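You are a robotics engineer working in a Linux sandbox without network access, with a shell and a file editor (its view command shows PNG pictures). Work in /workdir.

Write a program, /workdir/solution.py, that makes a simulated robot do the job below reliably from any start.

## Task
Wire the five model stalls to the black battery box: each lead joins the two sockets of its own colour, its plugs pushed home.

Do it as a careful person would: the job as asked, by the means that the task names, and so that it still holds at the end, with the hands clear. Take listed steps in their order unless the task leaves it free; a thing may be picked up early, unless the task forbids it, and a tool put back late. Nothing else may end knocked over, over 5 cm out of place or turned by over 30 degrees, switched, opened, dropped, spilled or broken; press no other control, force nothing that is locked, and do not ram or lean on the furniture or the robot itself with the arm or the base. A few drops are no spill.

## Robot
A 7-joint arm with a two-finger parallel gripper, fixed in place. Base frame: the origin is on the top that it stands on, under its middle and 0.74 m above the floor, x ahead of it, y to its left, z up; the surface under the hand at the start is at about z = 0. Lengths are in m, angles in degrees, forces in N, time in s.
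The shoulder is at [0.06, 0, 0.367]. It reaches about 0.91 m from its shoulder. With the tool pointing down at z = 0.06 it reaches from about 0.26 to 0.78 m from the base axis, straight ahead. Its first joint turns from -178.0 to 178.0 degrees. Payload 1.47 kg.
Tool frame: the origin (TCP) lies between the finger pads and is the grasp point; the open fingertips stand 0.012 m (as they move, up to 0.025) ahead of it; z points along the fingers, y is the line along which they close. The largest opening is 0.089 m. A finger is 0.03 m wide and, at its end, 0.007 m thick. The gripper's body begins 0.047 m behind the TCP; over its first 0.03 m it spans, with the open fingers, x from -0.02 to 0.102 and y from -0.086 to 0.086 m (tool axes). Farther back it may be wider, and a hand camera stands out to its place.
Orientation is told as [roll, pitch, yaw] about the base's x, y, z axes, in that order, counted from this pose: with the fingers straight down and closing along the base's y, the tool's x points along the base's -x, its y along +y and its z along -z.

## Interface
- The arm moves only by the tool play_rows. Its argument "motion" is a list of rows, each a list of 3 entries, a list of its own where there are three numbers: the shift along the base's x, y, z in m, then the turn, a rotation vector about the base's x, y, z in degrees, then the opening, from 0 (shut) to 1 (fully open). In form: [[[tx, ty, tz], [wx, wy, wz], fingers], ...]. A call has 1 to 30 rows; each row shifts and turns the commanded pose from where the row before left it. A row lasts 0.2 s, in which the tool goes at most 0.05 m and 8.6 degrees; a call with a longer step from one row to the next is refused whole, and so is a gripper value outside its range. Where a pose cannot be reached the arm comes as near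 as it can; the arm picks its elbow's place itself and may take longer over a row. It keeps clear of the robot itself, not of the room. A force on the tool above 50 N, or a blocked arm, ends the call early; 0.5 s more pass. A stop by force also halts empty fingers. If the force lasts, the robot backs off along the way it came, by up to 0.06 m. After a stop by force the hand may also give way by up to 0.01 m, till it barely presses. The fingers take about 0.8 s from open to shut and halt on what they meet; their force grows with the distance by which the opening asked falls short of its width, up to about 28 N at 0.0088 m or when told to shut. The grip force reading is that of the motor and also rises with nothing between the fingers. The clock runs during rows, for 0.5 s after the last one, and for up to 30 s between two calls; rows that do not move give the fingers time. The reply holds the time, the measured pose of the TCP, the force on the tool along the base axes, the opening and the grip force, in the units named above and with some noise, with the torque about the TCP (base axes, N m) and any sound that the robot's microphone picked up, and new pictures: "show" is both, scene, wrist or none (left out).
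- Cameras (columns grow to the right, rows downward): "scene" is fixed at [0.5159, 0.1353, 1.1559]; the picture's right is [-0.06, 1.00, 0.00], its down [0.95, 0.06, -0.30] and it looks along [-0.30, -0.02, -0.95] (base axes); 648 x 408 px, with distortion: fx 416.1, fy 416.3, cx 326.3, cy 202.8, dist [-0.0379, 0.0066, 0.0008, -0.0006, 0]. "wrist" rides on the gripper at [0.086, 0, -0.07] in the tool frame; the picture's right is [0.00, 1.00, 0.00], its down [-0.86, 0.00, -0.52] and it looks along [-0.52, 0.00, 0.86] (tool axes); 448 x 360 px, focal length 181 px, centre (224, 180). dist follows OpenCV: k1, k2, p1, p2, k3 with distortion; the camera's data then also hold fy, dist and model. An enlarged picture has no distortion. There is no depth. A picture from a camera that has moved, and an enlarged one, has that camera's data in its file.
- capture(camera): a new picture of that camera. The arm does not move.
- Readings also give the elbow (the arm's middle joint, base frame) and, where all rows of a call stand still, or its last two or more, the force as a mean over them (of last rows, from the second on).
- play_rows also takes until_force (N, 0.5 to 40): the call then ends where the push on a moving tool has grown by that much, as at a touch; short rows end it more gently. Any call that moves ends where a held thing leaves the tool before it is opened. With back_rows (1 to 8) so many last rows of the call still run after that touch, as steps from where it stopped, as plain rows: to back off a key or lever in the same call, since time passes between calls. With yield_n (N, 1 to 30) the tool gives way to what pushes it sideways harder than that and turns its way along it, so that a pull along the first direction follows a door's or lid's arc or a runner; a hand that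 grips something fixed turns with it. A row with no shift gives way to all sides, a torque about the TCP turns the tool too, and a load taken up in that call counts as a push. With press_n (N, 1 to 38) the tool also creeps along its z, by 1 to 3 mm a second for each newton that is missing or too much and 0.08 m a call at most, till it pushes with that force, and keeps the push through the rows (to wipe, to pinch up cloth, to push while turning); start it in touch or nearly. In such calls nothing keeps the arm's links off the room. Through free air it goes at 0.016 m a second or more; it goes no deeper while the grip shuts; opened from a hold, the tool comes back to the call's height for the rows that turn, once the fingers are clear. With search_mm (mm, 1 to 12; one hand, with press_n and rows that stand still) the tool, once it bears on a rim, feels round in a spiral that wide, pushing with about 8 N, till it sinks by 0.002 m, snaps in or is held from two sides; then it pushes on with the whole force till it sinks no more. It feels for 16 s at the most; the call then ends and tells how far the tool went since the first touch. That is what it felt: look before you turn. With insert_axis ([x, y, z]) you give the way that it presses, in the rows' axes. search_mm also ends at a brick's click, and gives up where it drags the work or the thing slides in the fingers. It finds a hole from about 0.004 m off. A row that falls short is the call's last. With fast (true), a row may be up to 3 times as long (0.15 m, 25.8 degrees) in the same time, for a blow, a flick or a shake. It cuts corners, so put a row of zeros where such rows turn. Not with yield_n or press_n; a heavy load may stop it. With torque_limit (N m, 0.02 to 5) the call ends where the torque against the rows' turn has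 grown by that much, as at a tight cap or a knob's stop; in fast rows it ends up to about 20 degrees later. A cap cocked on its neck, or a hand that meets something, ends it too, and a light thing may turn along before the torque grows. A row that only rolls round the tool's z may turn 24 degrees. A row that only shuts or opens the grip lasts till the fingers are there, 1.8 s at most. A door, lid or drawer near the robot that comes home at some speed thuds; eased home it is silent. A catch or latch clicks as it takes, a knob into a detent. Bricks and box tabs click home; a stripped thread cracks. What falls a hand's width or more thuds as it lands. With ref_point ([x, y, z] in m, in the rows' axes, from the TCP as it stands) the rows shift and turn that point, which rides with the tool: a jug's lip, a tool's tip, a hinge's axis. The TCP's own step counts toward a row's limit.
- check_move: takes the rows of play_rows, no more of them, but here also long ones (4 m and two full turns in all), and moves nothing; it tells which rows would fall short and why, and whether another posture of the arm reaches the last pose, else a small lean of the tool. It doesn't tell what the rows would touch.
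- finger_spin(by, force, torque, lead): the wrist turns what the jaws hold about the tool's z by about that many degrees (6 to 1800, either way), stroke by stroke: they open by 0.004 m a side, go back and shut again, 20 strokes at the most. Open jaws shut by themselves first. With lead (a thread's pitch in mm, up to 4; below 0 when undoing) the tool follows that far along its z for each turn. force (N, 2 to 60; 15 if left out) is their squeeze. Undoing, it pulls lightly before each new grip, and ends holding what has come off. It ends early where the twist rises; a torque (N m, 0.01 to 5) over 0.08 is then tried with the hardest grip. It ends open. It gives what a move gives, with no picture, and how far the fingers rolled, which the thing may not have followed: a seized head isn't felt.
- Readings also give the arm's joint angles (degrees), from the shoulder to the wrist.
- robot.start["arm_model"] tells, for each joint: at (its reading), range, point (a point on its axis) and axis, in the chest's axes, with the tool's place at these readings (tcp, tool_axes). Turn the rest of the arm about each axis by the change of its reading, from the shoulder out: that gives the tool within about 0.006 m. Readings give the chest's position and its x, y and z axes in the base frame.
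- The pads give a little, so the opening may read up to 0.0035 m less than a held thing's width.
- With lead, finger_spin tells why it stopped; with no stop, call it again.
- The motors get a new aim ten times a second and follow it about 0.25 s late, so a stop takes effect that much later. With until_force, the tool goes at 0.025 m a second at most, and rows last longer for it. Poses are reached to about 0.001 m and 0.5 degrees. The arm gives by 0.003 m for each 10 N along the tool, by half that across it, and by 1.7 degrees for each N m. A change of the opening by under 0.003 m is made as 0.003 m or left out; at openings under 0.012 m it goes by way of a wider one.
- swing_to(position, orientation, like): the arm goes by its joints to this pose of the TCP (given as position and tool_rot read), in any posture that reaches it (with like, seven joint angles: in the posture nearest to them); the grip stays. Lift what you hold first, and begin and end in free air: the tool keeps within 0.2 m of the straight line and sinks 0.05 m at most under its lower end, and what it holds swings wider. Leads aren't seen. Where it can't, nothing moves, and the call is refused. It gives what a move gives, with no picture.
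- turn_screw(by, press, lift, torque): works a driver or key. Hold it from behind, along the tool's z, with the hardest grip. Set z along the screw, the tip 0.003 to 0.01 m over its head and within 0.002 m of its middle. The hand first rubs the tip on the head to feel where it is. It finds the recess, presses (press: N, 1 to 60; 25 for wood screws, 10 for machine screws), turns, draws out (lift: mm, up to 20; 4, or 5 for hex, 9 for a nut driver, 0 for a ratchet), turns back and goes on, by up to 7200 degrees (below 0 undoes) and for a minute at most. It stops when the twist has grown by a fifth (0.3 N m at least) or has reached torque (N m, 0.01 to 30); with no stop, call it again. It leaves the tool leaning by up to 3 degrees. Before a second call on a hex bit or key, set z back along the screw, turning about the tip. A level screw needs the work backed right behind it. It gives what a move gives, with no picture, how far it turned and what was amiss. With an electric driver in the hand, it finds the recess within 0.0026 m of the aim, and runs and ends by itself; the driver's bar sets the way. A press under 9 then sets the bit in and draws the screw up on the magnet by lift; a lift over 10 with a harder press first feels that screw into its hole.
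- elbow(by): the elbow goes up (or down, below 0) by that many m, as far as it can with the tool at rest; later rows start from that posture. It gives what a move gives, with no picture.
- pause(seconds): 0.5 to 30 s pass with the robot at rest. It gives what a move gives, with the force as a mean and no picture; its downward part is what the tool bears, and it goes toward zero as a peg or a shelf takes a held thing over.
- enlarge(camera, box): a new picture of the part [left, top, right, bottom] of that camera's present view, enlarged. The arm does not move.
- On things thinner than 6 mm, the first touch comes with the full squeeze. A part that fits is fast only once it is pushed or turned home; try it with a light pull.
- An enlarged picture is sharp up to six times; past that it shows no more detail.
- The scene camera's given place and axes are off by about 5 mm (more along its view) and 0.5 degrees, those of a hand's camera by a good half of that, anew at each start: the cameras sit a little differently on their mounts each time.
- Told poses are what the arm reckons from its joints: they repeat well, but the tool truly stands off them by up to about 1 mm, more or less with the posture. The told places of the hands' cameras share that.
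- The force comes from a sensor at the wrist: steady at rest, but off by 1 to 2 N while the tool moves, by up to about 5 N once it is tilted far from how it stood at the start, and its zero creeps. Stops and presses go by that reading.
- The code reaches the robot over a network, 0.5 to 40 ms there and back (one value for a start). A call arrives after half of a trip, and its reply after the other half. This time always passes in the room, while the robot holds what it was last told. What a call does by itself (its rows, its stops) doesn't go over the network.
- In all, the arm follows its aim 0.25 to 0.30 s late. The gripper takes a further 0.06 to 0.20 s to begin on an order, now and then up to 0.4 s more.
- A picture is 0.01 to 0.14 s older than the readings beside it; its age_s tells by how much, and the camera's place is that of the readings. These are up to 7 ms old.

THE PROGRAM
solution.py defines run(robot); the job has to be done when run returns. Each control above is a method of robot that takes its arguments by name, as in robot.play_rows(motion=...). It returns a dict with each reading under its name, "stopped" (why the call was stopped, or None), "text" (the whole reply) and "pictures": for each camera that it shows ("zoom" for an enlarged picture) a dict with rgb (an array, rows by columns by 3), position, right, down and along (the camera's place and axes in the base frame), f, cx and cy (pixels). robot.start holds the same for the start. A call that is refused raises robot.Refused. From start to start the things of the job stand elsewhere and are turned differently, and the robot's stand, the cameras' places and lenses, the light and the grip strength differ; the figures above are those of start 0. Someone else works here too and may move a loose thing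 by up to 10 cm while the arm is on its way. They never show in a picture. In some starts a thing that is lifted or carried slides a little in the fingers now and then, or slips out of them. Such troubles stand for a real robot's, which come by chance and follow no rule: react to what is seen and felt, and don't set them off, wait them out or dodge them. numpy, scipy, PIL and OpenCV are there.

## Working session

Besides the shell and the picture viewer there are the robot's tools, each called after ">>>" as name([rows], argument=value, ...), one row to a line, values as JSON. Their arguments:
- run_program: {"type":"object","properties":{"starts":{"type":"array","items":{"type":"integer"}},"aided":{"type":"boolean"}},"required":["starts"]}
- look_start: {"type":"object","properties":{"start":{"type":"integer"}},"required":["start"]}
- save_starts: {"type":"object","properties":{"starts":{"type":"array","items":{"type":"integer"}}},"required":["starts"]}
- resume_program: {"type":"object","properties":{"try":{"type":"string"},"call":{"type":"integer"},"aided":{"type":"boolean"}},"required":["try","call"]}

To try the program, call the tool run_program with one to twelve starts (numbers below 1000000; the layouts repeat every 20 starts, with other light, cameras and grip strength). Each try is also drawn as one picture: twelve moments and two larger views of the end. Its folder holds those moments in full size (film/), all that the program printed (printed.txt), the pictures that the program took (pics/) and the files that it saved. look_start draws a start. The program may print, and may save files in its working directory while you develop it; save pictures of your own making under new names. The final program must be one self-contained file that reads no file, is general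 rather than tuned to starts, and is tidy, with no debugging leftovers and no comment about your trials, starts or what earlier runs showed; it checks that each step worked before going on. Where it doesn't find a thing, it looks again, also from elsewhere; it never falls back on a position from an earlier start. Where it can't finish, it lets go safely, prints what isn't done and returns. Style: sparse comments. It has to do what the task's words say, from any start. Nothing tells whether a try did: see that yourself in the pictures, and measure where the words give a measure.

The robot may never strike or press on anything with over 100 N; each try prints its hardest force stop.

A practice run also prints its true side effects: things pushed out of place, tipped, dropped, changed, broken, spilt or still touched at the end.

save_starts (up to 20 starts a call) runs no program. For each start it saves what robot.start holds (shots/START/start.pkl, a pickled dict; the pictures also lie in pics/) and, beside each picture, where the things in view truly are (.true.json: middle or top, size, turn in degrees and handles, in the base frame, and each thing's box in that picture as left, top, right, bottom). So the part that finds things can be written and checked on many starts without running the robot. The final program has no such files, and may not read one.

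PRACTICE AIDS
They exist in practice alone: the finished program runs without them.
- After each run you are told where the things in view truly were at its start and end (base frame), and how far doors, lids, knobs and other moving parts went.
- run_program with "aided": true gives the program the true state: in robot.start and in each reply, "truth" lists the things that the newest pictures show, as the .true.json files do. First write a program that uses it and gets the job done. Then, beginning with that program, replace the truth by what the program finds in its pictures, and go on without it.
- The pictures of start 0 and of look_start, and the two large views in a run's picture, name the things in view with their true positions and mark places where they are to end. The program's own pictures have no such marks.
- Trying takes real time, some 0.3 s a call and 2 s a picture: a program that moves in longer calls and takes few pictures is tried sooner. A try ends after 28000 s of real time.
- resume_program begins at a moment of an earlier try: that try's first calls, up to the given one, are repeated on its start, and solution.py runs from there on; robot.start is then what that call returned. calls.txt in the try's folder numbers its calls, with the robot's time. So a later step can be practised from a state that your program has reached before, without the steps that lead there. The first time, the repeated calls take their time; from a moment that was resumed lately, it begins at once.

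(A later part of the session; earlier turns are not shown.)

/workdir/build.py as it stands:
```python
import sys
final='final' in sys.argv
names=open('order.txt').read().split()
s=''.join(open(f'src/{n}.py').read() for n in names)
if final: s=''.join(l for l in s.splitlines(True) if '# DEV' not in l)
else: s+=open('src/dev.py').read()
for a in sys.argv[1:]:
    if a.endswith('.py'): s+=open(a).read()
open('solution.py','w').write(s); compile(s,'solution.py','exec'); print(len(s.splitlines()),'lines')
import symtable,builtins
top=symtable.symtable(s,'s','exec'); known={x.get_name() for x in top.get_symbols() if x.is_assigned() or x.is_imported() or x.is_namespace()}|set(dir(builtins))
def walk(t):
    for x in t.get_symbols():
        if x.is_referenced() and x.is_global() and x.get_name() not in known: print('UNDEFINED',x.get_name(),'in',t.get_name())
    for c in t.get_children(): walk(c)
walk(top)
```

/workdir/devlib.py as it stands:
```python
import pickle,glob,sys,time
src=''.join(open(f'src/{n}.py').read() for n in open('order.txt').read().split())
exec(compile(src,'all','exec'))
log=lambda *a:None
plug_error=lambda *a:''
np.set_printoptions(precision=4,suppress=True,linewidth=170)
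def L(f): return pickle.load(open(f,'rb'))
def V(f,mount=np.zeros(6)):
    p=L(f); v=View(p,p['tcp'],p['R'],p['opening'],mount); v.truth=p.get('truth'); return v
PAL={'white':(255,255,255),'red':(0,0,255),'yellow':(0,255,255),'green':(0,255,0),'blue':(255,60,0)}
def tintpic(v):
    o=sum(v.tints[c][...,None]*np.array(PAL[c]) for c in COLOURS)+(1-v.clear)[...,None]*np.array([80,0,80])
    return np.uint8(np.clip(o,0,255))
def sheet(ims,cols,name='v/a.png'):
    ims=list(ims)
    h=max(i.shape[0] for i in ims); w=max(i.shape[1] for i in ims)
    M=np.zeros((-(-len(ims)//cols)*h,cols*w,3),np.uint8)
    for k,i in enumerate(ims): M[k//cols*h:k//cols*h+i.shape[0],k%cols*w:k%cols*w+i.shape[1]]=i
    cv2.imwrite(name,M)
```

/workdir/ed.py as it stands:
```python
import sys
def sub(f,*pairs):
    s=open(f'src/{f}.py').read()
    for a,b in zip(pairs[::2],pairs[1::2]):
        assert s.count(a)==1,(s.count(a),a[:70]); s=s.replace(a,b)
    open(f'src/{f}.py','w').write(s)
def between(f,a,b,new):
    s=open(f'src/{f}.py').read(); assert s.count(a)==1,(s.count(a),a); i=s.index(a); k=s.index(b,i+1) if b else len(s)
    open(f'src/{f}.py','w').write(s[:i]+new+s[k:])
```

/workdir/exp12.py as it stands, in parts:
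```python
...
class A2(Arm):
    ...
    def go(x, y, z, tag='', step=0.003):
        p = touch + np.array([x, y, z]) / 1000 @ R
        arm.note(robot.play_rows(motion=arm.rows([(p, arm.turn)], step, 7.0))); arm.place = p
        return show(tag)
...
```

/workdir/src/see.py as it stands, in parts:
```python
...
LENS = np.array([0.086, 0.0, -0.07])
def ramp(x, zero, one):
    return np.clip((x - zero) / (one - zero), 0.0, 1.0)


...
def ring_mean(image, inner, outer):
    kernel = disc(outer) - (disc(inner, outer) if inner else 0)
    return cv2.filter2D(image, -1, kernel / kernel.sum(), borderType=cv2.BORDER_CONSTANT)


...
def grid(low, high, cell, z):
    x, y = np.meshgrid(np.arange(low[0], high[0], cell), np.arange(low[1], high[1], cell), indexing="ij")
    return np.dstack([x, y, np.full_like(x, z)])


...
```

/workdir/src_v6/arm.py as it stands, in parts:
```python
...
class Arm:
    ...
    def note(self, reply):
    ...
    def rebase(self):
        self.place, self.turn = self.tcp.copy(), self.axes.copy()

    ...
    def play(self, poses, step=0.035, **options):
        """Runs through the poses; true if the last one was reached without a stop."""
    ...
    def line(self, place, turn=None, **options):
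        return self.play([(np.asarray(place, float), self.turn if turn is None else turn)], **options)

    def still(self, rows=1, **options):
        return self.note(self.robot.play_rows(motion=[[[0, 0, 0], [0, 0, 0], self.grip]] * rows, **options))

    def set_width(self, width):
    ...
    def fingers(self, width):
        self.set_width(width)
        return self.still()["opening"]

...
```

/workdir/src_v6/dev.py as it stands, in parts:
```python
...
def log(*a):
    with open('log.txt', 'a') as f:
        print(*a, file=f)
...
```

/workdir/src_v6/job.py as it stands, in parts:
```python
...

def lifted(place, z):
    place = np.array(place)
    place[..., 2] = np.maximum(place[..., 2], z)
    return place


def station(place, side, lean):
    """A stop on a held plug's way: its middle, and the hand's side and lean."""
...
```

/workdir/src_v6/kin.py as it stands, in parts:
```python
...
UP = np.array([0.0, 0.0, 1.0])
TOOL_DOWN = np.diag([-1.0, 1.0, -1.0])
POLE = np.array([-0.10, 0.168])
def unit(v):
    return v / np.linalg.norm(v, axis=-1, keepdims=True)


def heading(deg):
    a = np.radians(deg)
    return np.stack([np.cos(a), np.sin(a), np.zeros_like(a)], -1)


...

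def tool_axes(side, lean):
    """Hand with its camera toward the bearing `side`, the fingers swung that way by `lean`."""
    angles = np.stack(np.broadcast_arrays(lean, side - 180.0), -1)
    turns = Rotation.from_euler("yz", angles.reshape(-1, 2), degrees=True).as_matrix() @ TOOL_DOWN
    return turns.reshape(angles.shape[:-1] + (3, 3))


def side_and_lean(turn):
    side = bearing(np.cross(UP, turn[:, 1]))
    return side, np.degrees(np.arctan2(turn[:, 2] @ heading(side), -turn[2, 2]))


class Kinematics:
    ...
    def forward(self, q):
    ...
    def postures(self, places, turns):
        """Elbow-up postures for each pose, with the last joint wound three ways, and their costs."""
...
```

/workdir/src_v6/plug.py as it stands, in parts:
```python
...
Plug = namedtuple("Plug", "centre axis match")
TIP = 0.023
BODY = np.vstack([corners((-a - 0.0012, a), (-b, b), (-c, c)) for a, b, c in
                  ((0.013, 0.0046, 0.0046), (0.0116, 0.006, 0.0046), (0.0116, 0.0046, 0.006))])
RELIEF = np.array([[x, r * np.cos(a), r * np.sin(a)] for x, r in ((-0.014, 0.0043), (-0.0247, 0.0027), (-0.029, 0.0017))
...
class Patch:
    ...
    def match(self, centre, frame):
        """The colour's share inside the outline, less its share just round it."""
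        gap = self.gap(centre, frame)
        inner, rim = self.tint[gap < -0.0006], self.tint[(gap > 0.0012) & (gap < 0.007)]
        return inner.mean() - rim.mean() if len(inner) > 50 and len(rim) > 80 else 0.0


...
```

```bash
cd /workdir && cat /tmp/bash_jobs.1000/8098340732b6/stdout /tmp/bash_jobs.1000/8098340732b6/stderr; (OMP_NUM_THREADS=1 OPENBLAS_NUM_THREADS=1 python3 wb5.py > v/wb5.txt 2>&1 &); cat > g2.py <<'E'
import re,glob
for r in sorted(glob.glob('runs/024_*')):
    n=0;out=[]
    for l in open(r+'/log.txt'):
        m=re.match(r'  # (\d+) (swing|play_).*?\] \[([-\d ]+)\]',l)
        if m:
            q=list(map(int,m.group(3).split()))
            if q[1]<-55 or abs(q[2])>65 or abs(q[4])>100 or q[5]>124 or 'blocked' in l: out.append(f'{m.group(1)}{m.group(2)[0]}{q}'.replace(' ',''))
    print(r,len(out),out[:8])
E
python3 g2.py; grep -c REFUSED runs/024*/log.txt; grep -h REFUSED runs/024*/log.txt | cut -c1-200 | head -5
```

```text
stereo white  281 miss 50 false 69 xy [1.2 2.7] z [0.8 3.1] slope [ 2.  5. 14.] match [0.56 0.73 0.89]
stereo red    364 miss 5 false 5 xy [1.2 2.3] z [1.7 4.4] slope [ 4. 18. 33.] match [0.58 0.7  0.87]
stereo yellow 220 miss 0 false 219 xy [1.7 3.2] z [1.2 3.3] slope [ 3.  8. 11.] match [0.62 0.81 0.9 ]
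stereo green  246 miss 0 false 72 xy [1.2 2.4] z [0.7 2.8] slope [ 2.  4. 10.] match [0.72 0.92 0.94]
stereo blue   388 miss 3 false 8 xy [1.3 2.7] z [0.8 2.9] slope [ 2.  9. 17.] match [0.6  0.83 0.92]
sight white  14 miss 1 false 0 xy [1.3 4.7] z [0.7 1.5] slope [ 2.  8. 10.] match [0.63 0.66 0.85]
sight red    17 miss 1 false 0 xy [6.6 8. ] z [0.9 1.9] slope [15. 17. 18.] match [0.79 0.79 0.81]
sight yellow 17 miss 0 false 0 xy [1.4 6.6] z [0.7 1.2] slope [ 4.  8. 12.] match [0.71 0.74 0.89]
sight green  9 miss 0 false 0 xy [1.4 7.8] z [0.3 1.8] slope [ 3. 12. 12.] match [0.75 0.77 0.94]
sight blue   12 miss 2 false 0 xy [2.  6.7] z [0.6 0.9] slope [ 2. 13. 14.] match [0.76 0.78 0.93]
[('white', 'false', '021.0/v008', array([ 0.294, -0.557,  0.038]), 0.55), ('yellow', 'false', '021.0/v008', array([ 0.411, -0.524,  0.031]), 0.65), ('white', 'false', '021.0/v028', array([ 0.128, -0.05 ,  0.048]), 0.88), ('green', 'false', '021.0/v028', array([ 0.291, -0.494,  0.012]), 0.58), ('white', 'false', '021.0/v034', array([ 0.376, -0.206,  0.01 ]), 0.6), ('green', 'false', '021.0/v034', array([ 0.269, -0.5  ,  0.012]), 0.69), ('green', 'false', '021.0/v034', array([ 0.302, -0.486,  0.012]), 0.62), ('green', 'false', '021.0/v040', array([ 0.269, -0.501,  0.011]), 0.68), ('green', 'false', '021.0/v040', array([ 0.302, -0.485,  0.013]), 0.65), ('green', 'false', '021.0/v064', array([ 0.263, -0.555,  0.006]), 0.69), ('green', 'false', '021.0/v070', array([ 0.364, -0.488,  0.035]), 0.58), ('white', 'false', '021.1/v008', array([ 0.422, -0.356,  0.011]), 0.6), ('yellow', 'false', '021.1/v008', array([ 0.414, -0.371,  0.035]), 0.82), ('yellow', 'false', '021.1/v008', array([ 0.329, -0.348,  0.053]), 0.62), ('green', 'false', '021.1/v008', array([ 0.256, -0.383,  0.018]), 0.66), ('yellow',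 'false', '021.1/v010', array([ 0.331, -0.35 ,  0.052]), 0.62), ('green', 'false', '021.1/v010', array([ 0.354, -0.339,  0.046]), 0.6), ('yellow', 'false', '021.1/v016', array([ 0.33 , -0.349,  0.054]), 0.64), ('yellow', 'false', '021.1/v022', array([ 0.33 , -0.349,  0.053]), 0.66), ('green', 'false', '021.1/v064', array([ 0.382, -0.343,  0.019]), 0.63), ('blue', 'miss', '021.1/v092'), ('white', 'false', '021.1/v096', array([ 0.42 , -0.355,  0.014]), 0.61), ('yellow', 'false', '021.1/v096', array([ 0.414, -0.37 ,  0.036]), 0.82), ('yellow', 'false', '021.1/v096', array([ 0.33 , -0.349,  0.053]), 0.59), ('blue', 'false', '021.1/v096', array([ 0.253, -0.082,  0.022]), 0.61), ('blue', 'miss', '021.1/v096'), ('blue', 'miss', '021.1/v096'), ('yellow', 'false', '021.10/v008', array([ 0.416, -0.427,  0.029]), 0.87), ('yellow', 'false', '021.10/v008', array([ 0.327, -0.408,  0.044]), 0.62), ('yellow', 'false', '021.10/v028', array([ 0.333, -0.402,  0.051]), 0.59)]

real	11m8.450s
user	21m26.697s
sys	0m1.510s
runs/024_start1 21 ['20s[13,-59,-47,158,-40,75,-168]', '21p[19,-66,-60,150,-52,84,-172]', '23p[28,-64,-44,161,-39,78,-150]', '26s[-8,-63,-13,157,-11,84,-135]', '37s[35,-61,-52,153,-41,95,-168]', '38p[40,-68,-62,144,-53,103,-173]', '40p[47,-66,-48,158,-36,96,-151]', '56p[84,-58,-72,148,-52,100,11]']
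runs/024_start11 58 ['9s[22,-58,-1,172,-1,66,112]', '10p[22,-58,-1,172,-1,66,112]', '20s[13,-65,-50,158,-45,80,-168]', '21p[17,-70,-60,149,-55,87,-175]', '23p[25,-68,-44,162,-41,82,-152]', '35s[-10,-67,-15,158,-13,87,-137]', '37s[36,-70,-54,154,-45,102,-166]', '38p[37,-72,-62,145,-55,107,-174]']
runs/024_start13 40 ['143p[-47,22,10,146,-111,14,136]', '144p[-47,22,10,146,-111,14,136]', '299s[-100,53,80,117,-49,126,-170]', '312p[-135,26,156,93,-16,122,-24]', '313p[-116,12,145,148,24,57,48]', '314p[-129,34,146,165,5,63,48]', '315p[-122,20,139,168,11,48,38]', '316p[-122,20,139,168,11,48,38]']
runs/024_start15 27 ['9s[-5,-56,-1,172,-1,64,85]', '10p[-5,-56,-1,172,-1,65,85]', '12s[6,-56,-1,171,-1,65,-84]', '13p[6,-56,-1,171,-1,65,-84]', '25s[18,-85,-57,154,-58,99,-168]', '26p[23,-92,-62,144,-67,108,-176]', '28p[27,-90,-50,161,-52,102,-153]', '30s[-95,55,80,114,-51,128,-170]']
runs/024_start4 3 ['25s[14,-109,-50,160,-57,121,-169]', '26p[23,-116,-51,148,-70,132,-175]', '28p[14,-106,-41,169,-44,114,-160]']
runs/024_start7 11 ['43p[31,15,24,54,-2,125,15]', '147s[6,-91,-42,168,-43,100,-168]', '148p[7,-93,-53,159,-56,105,-176]', '150p[10,-94,-39,170,-40,102,-161]', '415s[-142,-107,53,155,62,121,166]', '416p[-138,-102,51,160,57,114,164]', '418p[-148,-114,53,144,74,131,175]', '517p[54,14,-6,54,8,126,24]']
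runs/024_start1/log.txt:11
runs/024_start11/log.txt:11
runs/024_start13/log.txt:0
runs/024_start15/log.txt:0
runs/024_start4/log.txt:0
runs/024_start7/log.txt:3
  # 25 swing_to REFUSED it found no way there; nothing moved
  # 27 swing_to REFUSED it found no way there; nothing moved
  # 28 swing_to REFUSED it found no way there; nothing moved
  # 29 swing_to REFUSED it found no way there; nothing moved
  # 30 swing_to REFUSED it found no way there; nothing moved
```

```bash
cd /workdir && grep -E "^  # (1[5-9]|2[0-9]|3[0-3]) |=====|PLAN" runs/024_start4/log.txt | head -22| cut -c1-130; grep -E "^  # (29[6-9]|30[0-9]|31[0-9]) " runs/024_start13/log.txt | cut -c1-130;  grep -E "^  # (2[2-9]|3[0-7]) " runs/024_start1/log.txt | cut -c1-130
```

```text
  # 15 swing  19.9 [0.2932, 0.406, 0.2703] [ 55   4   5 123   0  54 -45] 0.0888 [0.9, -0.5, -0.1] g 0.0  
  # 16 play_  21.1 [0.2169, 0.3847, 0.2699] [ 66  -6   2 134   0  52 -38] 0.0888 [0.4, 0.3, -0.5] g 0.1  
  # 18 play_  22.8 [0.3718, 0.4264, 0.2693] [ 56  14  -3 109   1  57 -52] 0.0888 [0.4, -0.2, 0.0] g 0.0  
  # 20 swing  28.5 [0.2933, -0.2568, 0.2695] [-48 -20   0 147   0  53  -3] 0.0888 [0.8, 0.3, -0.2] g 0.1  
  # 21 play_  29.6 [0.3508, -0.1994, 0.2705] [-42 -19   7 146   3  53   8] 0.0888 [0.7, 0.0, -0.4] g 0.0  
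  # 23 play_  31.3 [0.237, -0.3133, 0.27] [-52 -17  -9 144  -3  53 -13] 0.0888 [0.9, 0.3, -0.1] g 0.0  
===== yellow [1, 8] 31.3
  # 25 swing  37.5 [0.1313, -0.1979, 0.27] [  14 -109  -50  160  -57  121 -169] 0.0888 [0.8, -0.3, -0.3] g 0.1  
  # 26 play_  38.8 [0.1123, -0.2748, 0.2715] [  23 -116  -51  148  -70  132 -175] 0.0888 [0.7, 0.2, -0.4] g 0.0  
  # 28 play_  40.3 [0.152, -0.121, 0.2698] [  14 -106  -41  169  -44  114 -160] 0.0888 [0.5, 0.0, 0.0] g 0.0  
PLAN [ 0.162 -0.186  0.02 ] 30 [-14.  40. -12. 137. -25.  60. 170.] 0.8
  # 30 swing  48.5 [0.1812, -0.1838, 0.2496] [-10   0 -15 142 -28  93 161] 0.0888 [1.1, 0.6, 0.1] g 0.1  
  # 31 play_  50.0 [0.1809, -0.1841, 0.0993] [-12  28 -14 141 -25  68 167] 0.024 [0.9, 0.3, 0.1] g 0.1  
  # 32 play_  51.1 [0.2479, -0.2156, 0.0999] [-12  35 -14 126 -22  74 162] 0.024 [0.8, 0.3, 0.1] g 0.1  
===== yellow [8] 102.4
PLAN [ 0.273 -0.176  0.02 ] 110 [-44.  19.   2. 153.  20.  27.  10.] 8.8
===== white [3, 5] 224.6
PLAN [0.206 0.259 0.02 ] 30 [  33.   46.    4.  116.   28.   74. -168.] 0.9
===== white [5] 292.3
PLAN [0.379 0.278 0.02 ] 90 [ 25.  28.  12. 141. -25.  14.  22.] 6.7
===== red [2, 9] 403.9
PLAN [0.202 0.34  0.02 ] 30 [  42.   52.    3.  105.   34.   78. -163.] 2.5
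  # 297 play_  454.5 [0.1418, -0.3258, 0.2702] [-72 -22  -4 148  -2  54   1] 0.0889 [-0.3, 0.5, 0.1] g 0.0  
  # 299 swing  461.1 [0.2293, -0.2523, 0.2501] [-100   53   80  117  -49  126 -170] 0.0889 [-0.9, 0.5, -0.4] g 0.1  
  # 300 play_  462.7 [0.2294, -0.2529, 0.0997] [ -92   67   63  115  -62  115 -164] 0.0245 [-0.9, 0.4, -0.4] g 0.0  
  # 301 play_  463.9 [0.2899, -0.2951, 0.1001] [ -81   71   61   97  -64  120 -171] 0.0245 [-1.3, 0.4, -0.5] g 0.1  
  # 303 play_  465.1 [0.2933, -0.2153, 0.0999] [ -80   71   64  106  -57  117 -160] 0.0245 [-0.9, 0.7, -0.4] g 0.0  
  # 305 play_  467.1 [0.2305, -0.2529, 0.0997] [ -92   68   63  115  -62  116 -164] 0.0245 [-1.0, 0.5, -0.3] g 0.0  
  # 306 play_  468.3 [0.2309, -0.2522, 0.0578] [ -88   71   58  112  -66  112 -164] 0.0245 [-0.9, 0.4, -0.4] g 0.1  
  # 307 play_ {'until_force': 3} 470.7 [0.2315, -0.2522, 0.0397] [ -88   74   57  111  -67  112 -164] 0.0241 [-0.9, 0.3, 0.4] g 0.
  # 308 play_  471.5 [0.2316, -0.2521, 0.0406] [ -88   74   57  111  -67  112 -164] 0.0245 [-0.6, 0.4, -0.6] g 0.1  
  # 309 play_  472.6 [0.2316, -0.2521, 0.0406] [ -88   74   57  111  -67  112 -164] 0.0119 [-1.1, 0.2, -0.3] g 27.8  
  # 312 play_  479.5 [0.3265, -0.0042, 0.5865] [-135   26  156   93  -16  122  -24] 0.0119 [-0.3, 0.7, -0.1] g 28.3  
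  # 313 play_  486.1 [0.282, 0.2214, 0.2172] [-116   12  145  148   24   57   48] 0.0119 [-0.4, 0.6, -0.5] g 27.7  
  # 314 play_  487.4 [0.2096, 0.1323, 0.2121] [-129   34  146  165    5   63   48] 0.0119 [-0.4, 0.5, -0.6] g 28.4  
  # 315 play_ {'until_force': 3.5} 490.5 [0.2093, 0.1331, 0.1512] [-122   20  139  168   11   48   38] 0.0119 [-0.7, 0.6, -0.2] g 
  # 316 play_  491.2 [0.2096, 0.1331, 0.1512] [-122   20  139  168   11   48   38] 0.0119 [-0.8, 0.5, -0.3] g 27.8  
  # 319 play_  498.1 [0.2032, 0.1212, 0.0976] [-107    2  128  167   33   40   17] 0.0119 [-0.6, 0.8, -0.2] g 28.2  
  # 23 play_  31.8 [0.2826, -0.0867, 0.2705] [  28  -64  -44  161  -39   78 -150] 0.0888 [0.3, -0.1, -0.2] g 0.1  
  # 25 swing_to REFUSED it found no way there; nothing moved
  # 26 swing  35.8 [0.2374, -0.0895, 0.3502] [  -8  -63  -13  157  -11   84 -135] 0.0888 [0.2, 0.0, -0.1] g 0.0  
  # 27 swing_to REFUSED it found no way there; nothing moved
  # 28 swing_to REFUSED it found no way there; nothing moved
  # 29 swing_to REFUSED it found no way there; nothing moved
  # 30 swing_to REFUSED it found no way there; nothing moved
  # 31 swing_to REFUSED it found no way there; nothing moved
  # 32 swing_to REFUSED it found no way there; nothing moved
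  # 33 swing_to REFUSED it found no way there; nothing moved
  # 34 swing_to REFUSED it found no way there; nothing moved
  # 35 swing_to REFUSED it found no way there; nothing moved
  # 36 swing_to REFUSED it found no way there; nothing moved
  # 37 swing  37.8 [0.2403, -0.1271, 0.2691] [  35  -61  -52  153  -41   95 -168] 0.0888 [0.3, 0.0, -0.1] g 0.1  
```

```bash
cd /workdir && grep -B1 -E "^  # 299 " runs/024_start13/log.txt | cut -c1-130; grep -B2 -E "^  # 30 " runs/024_start15/log.txt | cut -c1-130; cat > g3.py <<'E'
exec(open('devlib.py').read())
st=L('shots/4/start.pkl'); kin=Kinematics(st)
q0=np.radians([-52,-17,-9,144,-3,53,-13]); spot=np.array([0.163,-0.207,.34]); sides=np.arange(-165.,180,30); turns=tool_axes(sides,0.)
places=spot+.12*heading(sides)-turns@LENS
q,c=kin.postures(places,turns)
for k in range(12):
    print(sides[k],places[k].round(2),[(np.degrees(q[i,k]).round().astype(int).tolist(),round(c[i,k],1),round(.25*np.abs(q[i,k]-q0).max(),1)) for i in range(3) if np.isfinite(c[i,k])][:2],round(20*np.clip(0.26 - np.linalg.norm(places[k,:2] - [0.06, 0]), 0, 1),1))
print(np.degrees(kin.low),np.degrees(kin.high))
E
python3 g3.py; cat v/wb5.txt | cut -c1-200
```

```text
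PLAN [ 0.211 -0.252  0.02 ] 30 [ -72.   57.   39.  113.  -54.   94. -172.] 2.8
  # 299 swing  461.1 [0.2293, -0.2523, 0.2501] [-100   53   80  117  -49  126 -170] 0.0889 [-0.9, 0.5, -0.4] g 0.1  
ways 18 [(3.3, array([ 52., -36.])), (3.8, array([ 62., -36.]))] best 3.3
PLAN [ 0.236 -0.251  0.02 ] 30 [ -70.   60.   41.  110.  -55.   97. -172.] 2.9
  # 30 swing  42.0 [0.2543, -0.2508, 0.2498] [ -95   55   80  114  -51  128 -170] 0.0888 [-0.8, 1.1, 0.1] g 0.0  
-165.0 [ 0.13 -0.22  0.27] [([-72, -50, 0, 166, 0, 64, 93], np.float64(7.7), np.float64(0.5)), ([-70, -50, -2, 166, -2, 64, 94], np.float64(9.7), np.float64(0.5))] 0.7
-135.0 [ 0.14 -0.23  0.27] [([-71, -45, 0, 163, 0, 62, 64], np.float64(8.3), np.float64(0.3)), ([-68, -45, -3, 163, -2, 62, 66], np.float64(11.2), np.float64(0.3))] 0.3
-105.0 [ 0.15 -0.24  0.27] [([-69, -41, 0, 161, 0, 60, 36], np.float64(9.9), np.float64(0.2)), ([-65, -41, -4, 161, -3, 60, 39], np.float64(13.8), np.float64(0.2))] 0.0
-75.0 [ 0.17 -0.24  0.27] [([-65, -39, 0, 160, 0, 59, 10], np.float64(12.5), np.float64(0.1)), ([-71, -39, 6, 160, 4, 59, 6], np.float64(7.2), np.float64(0.1))] 0.0
-45.0 [ 0.19 -0.23  0.27] [([-61, -40, 0, 160, 0, 59, -16], np.float64(16.7), np.float64(0.1)), ([-66, -40, 4, 160, 3, 59, -19], np.float64(12.1), np.float64(0.1))] 0.0
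-15.0 [ 0.2  -0.22  0.27] [([-58, -42, 0, 162, 0, 60, -43], np.float64(23.2), np.float64(0.1)), ([-61, -42, 3, 162, 3, 60, -45], np.float64(18.7), np.float64(0.1))] 0.1
15.0 [ 0.2  -0.2   0.27] [([-56, -46, 0, 164, 0, 62, -71], np.float64(31.1), np.float64(0.3)), ([-58, -46, 3, 164, 2, 62, -72], np.float64(26.6), np.float64(0.3))] 0.4
45.0 [ 0.19 -0.18  0.27] [([-55, -52, 0, 166, 0, 65, -100], np.float64(34.7), np.float64(0.4)), ([-57, -52, 2, 166, 1, 65, -102], np.float64(30.7), np.float64(0.4))] 0.7
75.0 [ 0.17 -0.17  0.27] [([-57, -57, 0, 168, 0, 68, -132], np.float64(29.8), np.float64(0.5)), ([-58, -57, 1, 168, 1, 68, -133], np.float64(27.6), np.float64(0.5))] 1.1
105.0 [ 0.15 -0.17  0.27] [([-61, -60, 0, 170, 0, 70, -166], np.float64(23.3), np.float64(0.7)), ([-61, -60, 0, 170, 0, 70, -166], np.float64(23.3), np.float64(0.7))] 1.2
135.0 [ 0.14 -0.18  0.27] [([-67, -59, 0, 169, 0, 70, 158], np.float64(14.7), np.float64(0.7)), ([-28, -70, -35, 167, -33, 81, -170], np.float64(12.2), np.float64(0.7))] 1.2
165.0 [ 0.13 -0.2   0.27] [([-70, -56, 0, 168, 0, 68, 125], np.float64(9.9), np.float64(0.6)), ([15, -110, -49, 160, -58, 123, -169], np.float64(3.4), np.float64(0.7))] 1.0
[-175. -116. -175.   -3. -175.  -95. -175.] [175. 118. 175. 181. 175. 178. 175.]
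```

```bash
cd /workdir && cat > g4.py <<'E'
exec(open('devlib.py').read())
import re
kin=Kinematics(L('shots/4/start.pkl'))
for r in sorted(glob.glob(f'runs/{sys.argv[1]}_*')):
    M=[m for m in (re.match(r'  # (\d+) (swing|play_).*?\] \[([-\d ]+)\]',l) for l in open(r+'/log.txt')) if m]
    q=np.radians([list(map(int,m.group(3).split())) for m in M]); J=kin.forward(q)[2]
    d=np.linalg.norm(J[:,2:,:2]-POLE,axis=2).min(1); z=J[:,3,2]; k=np.argsort(d)[:3]
    print(r,[(M[i].group(1),round(float(d[i]),3)) for i in k],'elbow z',z.min().round(2),'max x',J[:,:,0].max().round(2))
E
python3 g4.py 024; cat v/wb5.txt | cut -c1-200
```

```text
runs/024_start1 [('74', 0.119), ('655', 0.119), ('73', 0.12)] elbow z 0.28 max x 0.48
runs/024_start11 [('296', 0.119), ('685', 0.12), ('684', 0.124)] elbow z 0.27 max x 0.58
runs/024_start13 [('151', 0.089), ('26', 0.097), ('147', 0.114)] elbow z 0.42 max x 0.55
runs/024_start15 [('64', 0.068), ('503', 0.08), ('21', 0.097)] elbow z 0.38 max x 0.51
runs/024_start4 [('64', 0.11), ('5', 0.13), ('20', 0.132)] elbow z 0.27 max x 0.48
runs/024_start7 [('732', 0.119), ('187', 0.119), ('184', 0.122)] elbow z 0.28 max x 0.51
```

```bash
cd /workdir && grep -E "^  # (6[2-5]|50[2-4]|2[01]) " runs/024_start15/log.txt | cut -c1-130; python3 - <<'E'
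exec(open('devlib.py').read())
import re
kin=Kinematics(L('shots/15/start.pkl'))
for l in open('runs/024_start15/log.txt'):
    m=re.match(r'  # (64|503|21) (swing|play_).*?\] \[([-\d ]+)\]',l)
    if m: print(m.group(1),kin.forward(np.radians([list(map(int,m.group(3).split()))]))[2][0,2:5].round(2).tolist())
ims=[cv2.imread(f'shots/{n}/pics/000_scene.png') for n in (15,13,900003,900016)]
sheet(ims,2)
E
```

```text
  # 20 swing  26.9 [0.3626, -0.2373, 0.27] [-36 -12  -2 140  -1  52 -82] 0.0888 [0.0, -0.2, -0.3] g 0.1  
  # 21 play_  28.0 [0.3062, -0.1802, 0.2698] [-35 -29  -1 154  -1  55 -80] 0.0888 [0.1, 0.0, -0.1] g 0.1  
  # 62 play_ {'until_force': 3.5} 93.7 [0.2482, -0.0319, 0.2499] [-137   35  141  154  -25   85    1] 0.02 [0.0, 0.3, -0.2] g 0.1 
  # 63 swing  97.2 [0.3295, -0.2437, 0.2699] [-41 -16  -1 144   0  53 -87] 0.02 [-0.3, -0.2, -0.4] g 0.0  
  # 64 play_  98.4 [0.2726, -0.186, 0.2698] [-40 -35  -1 158  -1  57 -86] 0.0888 [-0.2, 0.3, -0.3] g 0.1  
  # 502 swing  754.1 [0.2674, -0.3051, 0.2701] [-56 -15   0 143   0  53 -71] 0.0204 [-0.4, -0.5, -0.3] g 0.0  
  # 503 play_  756.0 [0.2464, -0.2284, 0.2697] [-53 -32   2 156   2  56 -67] 0.0888 [-0.2, -0.6, -0.6] g 0.1  
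21 [[-0.06, 0.08, 0.62], [-0.02, 0.05, 0.65], [0.24, -0.13, 0.52]]
64 [[-0.07, 0.11, 0.61], [-0.04, 0.08, 0.64], [0.21, -0.13, 0.52]]
503 [[-0.03, 0.12, 0.62], [-0.01, 0.09, 0.64], [0.2, -0.17, 0.52]]
```

View /workdir/v/a.png

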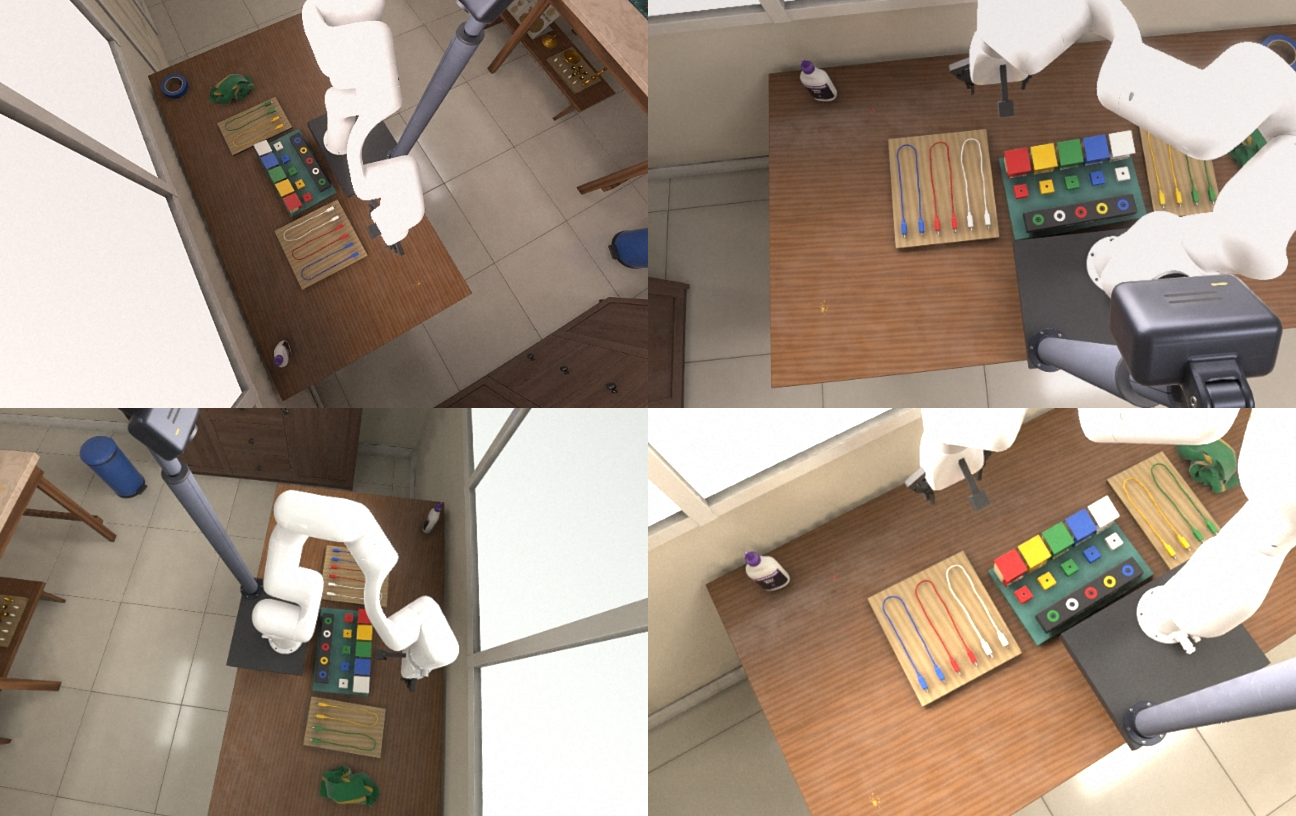

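```bash
cd /workdir && cat > src/push.py <<'E'


class Push:
    """Feels for a socket with the pin of a held plug and pushes the plug home.

    With the hand at `touch`, the pin's tip should be in the socket's mouth.
    """

    def __init__(self, arm, touch):
        self.arm, self.touch, self.spot = arm, touch, touch
        self.unloaded = np.array(arm.still(2)["ft_force"])
        self.peak = 13.0
        arm.heard = ""

    def force(self):
        return np.array(self.arm.state["ft_force"]) - self.unloaded

    def snapped(self):
        return "snap" in self.arm.heard

    def press(self, most, feeling=False):
        """Steps down till the push is `most`, till the plug is home or, when `feeling`, till the pin meets a face."""
        arm, loads = self.arm, []
        outward, floor = unit((self.spot - SHOULDER) * FLAT), min(self.touch[2], arm.tcp[2]) - 0.0135
        for _ in range(24):
            force, z = self.force(), arm.tcp[2]
            push = force[2]
            solid = any(push - less > 4 and higher - z < 0.0001 * (push - less) for less, higher in loads)
            if push > (self.peak if self.snapped() else most) or (feeling and solid) or z < floor:
                break
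            if not self.snapped():
                self.peak = max(self.peak, push)
            shift = -0.0015 * UP
            if push > 1.5:
                loads.append((push, z))
                # Under load the arm bends outward, which would tilt the plug and jam it.
                shift += FLAT * (0.5 * (self.spot - arm.tcp) + 0.0003 * (force - outward))
            arm.nudge(shift)
        log('press', ((self.spot - self.touch)[:2] * 1000).round(1), ' '.join(f'{p:.0f}@{(h - self.touch[2]) * 1000:.1f}' for p, h in loads + [(push, z)]), arm.heard)  # DEV

    def clings(self):
        """Takes the load off and pulls a little: a pin that is in its hole holds on."""
        self.arm.nudge(self.arm.tcp + 0.0016 * UP - self.arm.place)
        log('pull', self.force().round(1))  # DEV
        return self.force()[2] < -1.5

    def find(self):
        """Dabs with the pin, each time where the hole is likeliest to be, till it sinks in."""
        arm, offsets = self.arm, grid((-0.006, -0.006), (0.0061, 0.0061), 0.0002, 0.0)
        along, across = offsets @ heading(side_and_lean(arm.turn)[0]), offsets @ arm.turn[:, 1]
        untried, levels = np.ones_like(along), []
        for _ in range(10):
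            # A plug's place is least sure along the camera's line of sight, and the first touch tells of that.
            level = max(levels, default=0.0)
            belief = untried * np.exp(-((along - 0.8 * level) / 0.0025) ** 2 - (across / 0.0014) ** 2)
            self.spot = self.touch + offsets.reshape(-1, 3)[ring_mean(belief, 0, 5.5).argmax()]
            arm.line(self.spot + (level + 0.002) * UP, step=0.004)
            self.press(12.0, feeling=True)
            levels.append(arm.tcp[2] - self.touch[2])
            if self.snapped() or self.clings():
                return True
            if max(levels) < -0.007 or arm.opening < HELD:
                break
            untried *= 1 - 0.9 * ramp(np.linalg.norm(self.touch + offsets - self.spot, axis=2), 0.0015, 0.0008)
        return False

    def regrip(self, deepest):
        """Takes a new, hard grip on the plug while it stands in its hole, with the hand no lower than `deepest`."""
        arm = self.arm
        arm.fingers(0.0155)
        arm.line(np.array([*arm.place[:2], max(deepest, arm.tcp[2] - 0.004)]), step=0.004)
        arm.fingers(0.0)
        self.spot = arm.tcp
        log('NOTE regrip', arm.state['finger_force'], arm.opening)  # DEV

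    def home(self, room):
        """True if the plug snapped in; `room` is how much deeper than planned the hand may go."""
        if not self.find():
            return False
        for n, most in enumerate((26.0, 29.0, 32.0)):
            if self.snapped() or (n and not self.clings()):
                break
            if n or self.arm.state["finger_force"] < 22:
                self.regrip(self.touch[2] - 0.004 - room)
            self.press(most)
        return self.snapped()
E
cat > ch2.py <<'E'
exec(open('ed.py').read())
sub('kin','''TOOL_DOWN =''','''FLAT = np.array([1.0, 1.0, 0.0])
SHOULDER = np.array([0.06, 0.0, 0.367])
TOOL_DOWN =''')
sub('arm','''    def still(self, rows=1, **options):
        return self.note(self.robot.play_rows(motion=[[[0, 0, 0], [0, 0, 0], self.grip]] * rows, **options))
''','''    def nudge(self, shift):
        """One short row, however far a load bends the arm aside."""
        self.place = self.place + shift
        if self.note(self.robot.play_rows(motion=[[shift.tolist(), [0, 0, 0], self.grip]]))["stopped"]:
            self.rebase()

    def still(self, rows=1):
        return self.note(self.robot.play_rows(motion=[[[0, 0, 0], [0, 0, 0], self.grip]] * rows))
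''')
sub('plug','TIP = 0.023\n','TIP = 0.023\nHELD = 0.0105\n')
E
python3 ch2.py; cat order.txt; echo "kin arm see plug world push job" > order.txt
cat > exp13.py <<'E'

TOUCH = {180.3: (0.2646, 0.1601, 0.0866), 191.2: (0.2604, 0.1526, 0.0858), 169.9: (0.2710, -0.0366, 0.0864), 366.1: (0.2774, -0.1212, 0.0867)}
class A2(Arm):
    def __init__(self, robot):
        self.robot = robot; self.grip, self.heard = 0.0, ""; self.note(robot.start); self.rebase()
def run(robot):
    arm = A2(robot); touch = np.array(min(TOUCH.values(), key=lambda t: np.linalg.norm(t - arm.tcp)))
    side = side_and_lean(arm.turn)[0]
    t0 = arm.state['time']
    log(Push(arm, touch + 0.0027 * heading(side) + 0.001 * arm.turn[:, 1]).home(0.003), arm.state['time'] - t0)
E
python3 build.py exp13.py; cat v/wb5.txt | cut -c1-200
```

```text
kin arm see plug world job
1736 lines
```

>>> resume_program(try="024_start11", call=138, aided=true)

```text
start 11: the program ran to its end; ended at 242 s after 67 calls; force stops 0; side effects: yellow lead a is still touched; yellow lead is still touched; picture: runs/032_start11/film.png
truly, at the start (base frame, m): red lead middle [0.281, 0.415, 0.016]; red plug middle [0.159, 0.436, 0.02], turned -90.0 degrees; red plug middle [0.159, 0.394, 0.02], turned -90.0 degrees; yellow lead middle [0.3, -0.144, 0.016]; yellow plug middle [0.18, -0.116, 0.02], turned -93.0 degrees; yellow plug middle [0.178, -0.158, 0.02], turned -93.0 degrees; green lead middle [0.295, -0.228, 0.016]; green plug middle [0.175, -0.2, 0.02], turned -93.0 degrees; green plug middle [0.173, -0.242, 0.02], turned -93.0 degrees; blue lead middle [0.281, 0.495, 0.016]; blue plug middle [0.159, 0.516, 0.02], turned -90.0 degrees; blue plug middle [0.159, 0.474, 0.02], turned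 -90.0 degrees; white lead middle [0.281, 0.335, 0.016]; white plug middle [0.159, 0.356, 0.02], turned -90.0 degrees; white plug middle [0.159, 0.314, 0.02], turned -90.0 degrees; model stall street middle [0.25, 0.094, 0.04], turned -93.0 degrees
truly, at the end (base frame, m): red lead middle [0.281, 0.415, 0.016]; red plug middle [0.159, 0.436, 0.02], turned -90.0 degrees; red plug middle [0.159, 0.394, 0.02], turned -90.0 degrees; yellow lead middle [0.239, 0.041, 0.056]; yellow plug middle [0.264, 0.158, 0.043], turned 146.0 degrees; yellow plug middle [0.177, 0.046, 0.056], turned 138.0 degrees; green lead middle [0.295, -0.228, 0.016]; blue lead middle [0.281, 0.495, 0.016]; blue plug middle [0.159, 0.516, 0.02], turned -90.0 degrees; blue plug middle [0.159, 0.474, 0.02], turned -90.0 degrees; white lead middle [0.281, 0.335, 0.016]; white plug middle [0.159, 0.356, 0.02], turned -90.0 degrees; white plug middle [0.159, 0.314, 0.02], turned -90.0 degrees; model stall street middle [0.25, 0.094, 0.04], turned -93.0 degrees; wide lead board middle [0.255, 0.415, 0.007], turned -90.0 degrees; narrow lead board middle [0.272, -0.185, 0.007], turned -93.0 degrees
```

```bash
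cd /workdir && cat runs/030*/log.txt; cat v/wb5.txt | cut -c1-200
```

```text
cat: 'runs/030*/log.txt': No such file or directory
```

```bash
cd /workdir; ls runs | tail -5; cat runs/032*/log.txt; cat v/wb5.txt | cut -c1-200; pgrep -fa wb5; cat order.txt; grep -c set_cast src/see.py; grep -c "def nudge" src/arm.py
```

```text
026_start1
027_start1
028_start11
029_start11
032_start11
press [0. 0.] 4@0.1 10@0.1 
pull [ 0.   0.1 -0.1]
press [1.  1.4] 3@0.8 6@0.8 8@0.8 
pull [ 0.   0.1 -0.1]
press [-0.8 -1.4] 2@-0.3 4@-0.9 6@-1.9 8@-2.3 10@-3.3 13@-4.0 
pull [ 0.4  0.8 -0.9]
press [-0.8  1.2] 4@-0.1 7@-0.1 5@-1.3 8@-2.2 9@-3.5 12@-4.2 
pull [ 0.8  0.4 -0.8]
press [1.6 2.8] 2@0.4 6@0.4 
pull [-0.1  0.1 -0.1]
press [ 1.4 -0.4] 2@-0.5 3@-0.9 5@-1.9 7@-2.7 8@-3.8 11@-4.2 15@-4.5 
pull [ 0.1  1.3 -1. ]
press [2.4 1.2] 3@-1.6 5@-2.2 7@-2.9 9@-3.8 12@-3.9 16@-4.4 
pull [ 0.2  1.1 -2.5]
NOTE regrip 27.7 0.0123
press [2.7 1.8] 3@-7.8 9@-7.9 12@-8.3 14@-8.7 17@-9.2 20@-9.5 24@-10.1 16@-13.8 21@-13.9 28@-14.0 snap
True 54.5
kin arm see plug world push job
2
1
```

```bash
cd /workdir && cat > ch3.py <<'E'
exec(open('ed.py').read())
between('push','    def press(self','    def find(self','''    def press(self, most, feeling=False):
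        """Steps down till the push is `most` or the plug is home; when `feeling`, false if the pin met a face."""
        arm, loads = self.arm, []
        outward, floor = unit((self.spot - SHOULDER) * FLAT), min(self.touch[2], arm.tcp[2]) - 0.0135
        for _ in range(24):
            force, z = self.force(), arm.tcp[2]
            push, snapped = force[2], self.snapped()
            solid = any(push - less > 4 and higher - z < 0.0001 * (push - less) for less, higher in loads)
            if push > (self.peak if snapped else most) or z < floor or solid and (push > 12 if snapped else feeling):
                break
            self.peak = self.peak if snapped else max(self.peak, push)
            shift = -0.0015 * UP
            if push > 1.5:
                loads.append((push, z))
                # Under load the arm bends outward, which would tilt the plug and jam it.
                shift += FLAT * (0.5 * (self.spot - arm.tcp) + 0.0003 * (force - outward))
            arm.nudge(shift)
        log('press', ((self.spot - self.touch)[:2] * 1000).round(1), ' '.join(f'{p:.0f}@{(h - self.touch[2]) * 1000:.1f}' for p, h in loads + [(push, z)]), arm.heard)  # DEV
        return snapped or bool(loads) and z >= floor and loads[0][1] - z > (0.003 if solid else 0.0012)

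''')
sub('push','''            arm.line(self.spot + (level + 0.002) * UP, step=0.004)
            self.press(12.0, feeling=True)
            levels.append(arm.tcp[2] - self.touch[2])
            if self.snapped() or self.clings():
                return True
''','''            over = self.spot + (level + 0.002) * UP
            arm.play([(lifted(arm.tcp, over[2]), arm.turn)] * 2 + [(over, arm.turn)], step=0.005)
            if self.press(12.0, feeling=True):
                return True
            levels.append(arm.tcp[2] - self.touch[2])
''','''        arm.fingers(0.0155)
''','''        arm.nudge(arm.tcp + 0.0005 * UP - arm.place)
        arm.fingers(0.0155)
''','''            if self.snapped() or (n and not self.clings()):
''','''            if self.snapped() or self.arm.opening < HELD:
''')
sub('job','''def lifted(place, z):
    place = np.array(place)
    place[..., 2] = np.maximum(place[..., 2], z)
    return place


''','')
sub('kin','''def tool_axes(''','''def lifted(place, z):
    place = np.array(place)
    place[..., 2] = np.maximum(place[..., 2], z)
    return place


def tool_axes(''')
E
python3 ch3.py; python3 build.py exp13.py
```

```text
1731 lines
```

>>> resume_program(try="024_start11", call=138, aided=true)

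```text
start 11: the program ran to its end; ended at 209 s after 25 calls; force stops 0; side effects: yellow lead a is still touched; yellow lead is still touched; picture: runs/033_start11/film.png
truly, at the start (base frame, m): red lead middle [0.281, 0.415, 0.016]; red plug middle [0.159, 0.436, 0.02], turned -90.0 degrees; red plug middle [0.159, 0.394, 0.02], turned -90.0 degrees; yellow lead middle [0.3, -0.144, 0.016]; yellow plug middle [0.18, -0.116, 0.02], turned -93.0 degrees; yellow plug middle [0.178, -0.158, 0.02], turned -93.0 degrees; green lead middle [0.295, -0.228, 0.016]; green plug middle [0.175, -0.2, 0.02], turned -93.0 degrees; green plug middle [0.173, -0.242, 0.02], turned -93.0 degrees; blue lead middle [0.281, 0.495, 0.016]; blue plug middle [0.159, 0.516, 0.02], turned -90.0 degrees; blue plug middle [0.159, 0.474, 0.02], turned -90.0 degrees; white lead middle [0.281, 0.335, 0.016]; white plug middle [0.159, 0.356, 0.02], turned -90.0 degrees; white plug middle [0.159, 0.314, 0.02], turned -90.0 degrees; model stall street middle [0.25, 0.094, 0.04], turned -93.0 degrees
truly, at the end (base frame, m): red lead middle [0.281, 0.415, 0.016]; red plug middle [0.159, 0.436, 0.02], turned -90.0 degrees; red plug middle [0.159, 0.394, 0.02], turned -90.0 degrees; yellow lead middle [0.238, 0.039, 0.057]; yellow plug middle [0.263, 0.156, 0.043], turned 147.0 degrees; yellow plug middle [0.177, 0.046, 0.056], turned 138.0 degrees; green lead middle [0.295, -0.228, 0.016]; blue lead middle [0.281, 0.495, 0.016]; blue plug middle [0.159, 0.516, 0.02], turned -90.0 degrees; blue plug middle [0.159, 0.474, 0.02], turned -90.0 degrees; white lead middle [0.281, 0.335, 0.016]; white plug middle [0.159, 0.356, 0.02], turned -90.0 degrees; white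 plug middle [0.159, 0.314, 0.02], turned -90.0 degrees; model stall street middle [0.25, 0.094, 0.04], turned -93.0 degrees; wide lead board middle [0.255, 0.415, 0.007], turned -90.0 degrees; narrow lead board middle [0.272, -0.185, 0.007], turned -93.0 degrees
```

```bash
cd /workdir && cat $(ls -d runs/* | tail -1)/log.txt; cat v/wb5.txt | cut -c1-200
```

```text
press [0. 0.] 3@-0.2 10@-0.2 
press [-1.  -1.6] 2@0.3 4@-0.6 5@-1.0 7@-1.9 8@-2.9 11@-3.4 15@-4.2 
NOTE regrip 27.8 0.0121
press [-1.7 -2. ] 4@-7.8 10@-7.8 12@-8.0 15@-8.1 19@-8.8 20@-9.1 15@-12.7 20@-12.7 snap
True 21.80000000000001
stereo white  330 miss 1 false 75 xy [1.3 2.7] z [0.8 3.2] slope [ 3.  6. 10.] match [0.67 0.85 0.91]
stereo red    368 miss 1 false 4 xy [1.2 2.3] z [1.5 3.8] slope [ 3. 10. 16.] match [0.73 0.83 0.89]
stereo yellow 220 miss 0 false 163 xy [1.7 3.2] z [1.1 3.4] slope [ 3.  7. 11.] match [0.64 0.77 0.89]
stereo green  246 miss 0 false 85 xy [1.2 2.4] z [0.7 2.6] slope [ 2.  5. 13.] match [0.72 0.93 0.95]
stereo blue   389 miss 2 false 8 xy [1.3 2.6] z [0.8 2.8] slope [ 2.  6. 17.] match [0.56 0.87 0.92]
sight white  15 miss 0 false 0 xy [1.4 4.3] z [0.5 1.5] slope [2. 6. 6.] match [0.73 0.83 0.9 ]
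sight red    17 miss 1 false 0 xy [6.5 7.8] z [0.9 1.9] slope [15. 18. 19.] match [0.79 0.79 0.81]
sight yellow 17 miss 0 false 0 xy [1.5 6.6] z [0.7 1.8] slope [ 4. 16. 29.] match [0.54 0.69 0.91]
sight green  9 miss 0 false 0 xy [1.4 7.4] z [0.5 1.8] slope [ 3. 12. 12.] match [0.75 0.77 0.94]
sight blue   12 miss 2 false 0 xy [2.  6.7] z [0.6 0.9] slope [ 3. 13. 13.] match [0.76 0.78 0.94]
[('white', 'false', '021.0/v008', array([ 0.29 , -0.556,  0.036]), 0.6), ('yellow', 'false', '021.0/v008', array([ 0.415, -0.529,  0.026]), 0.82), ('white', 'false', '021.0/v028', array([ 0.121, -0.05
```

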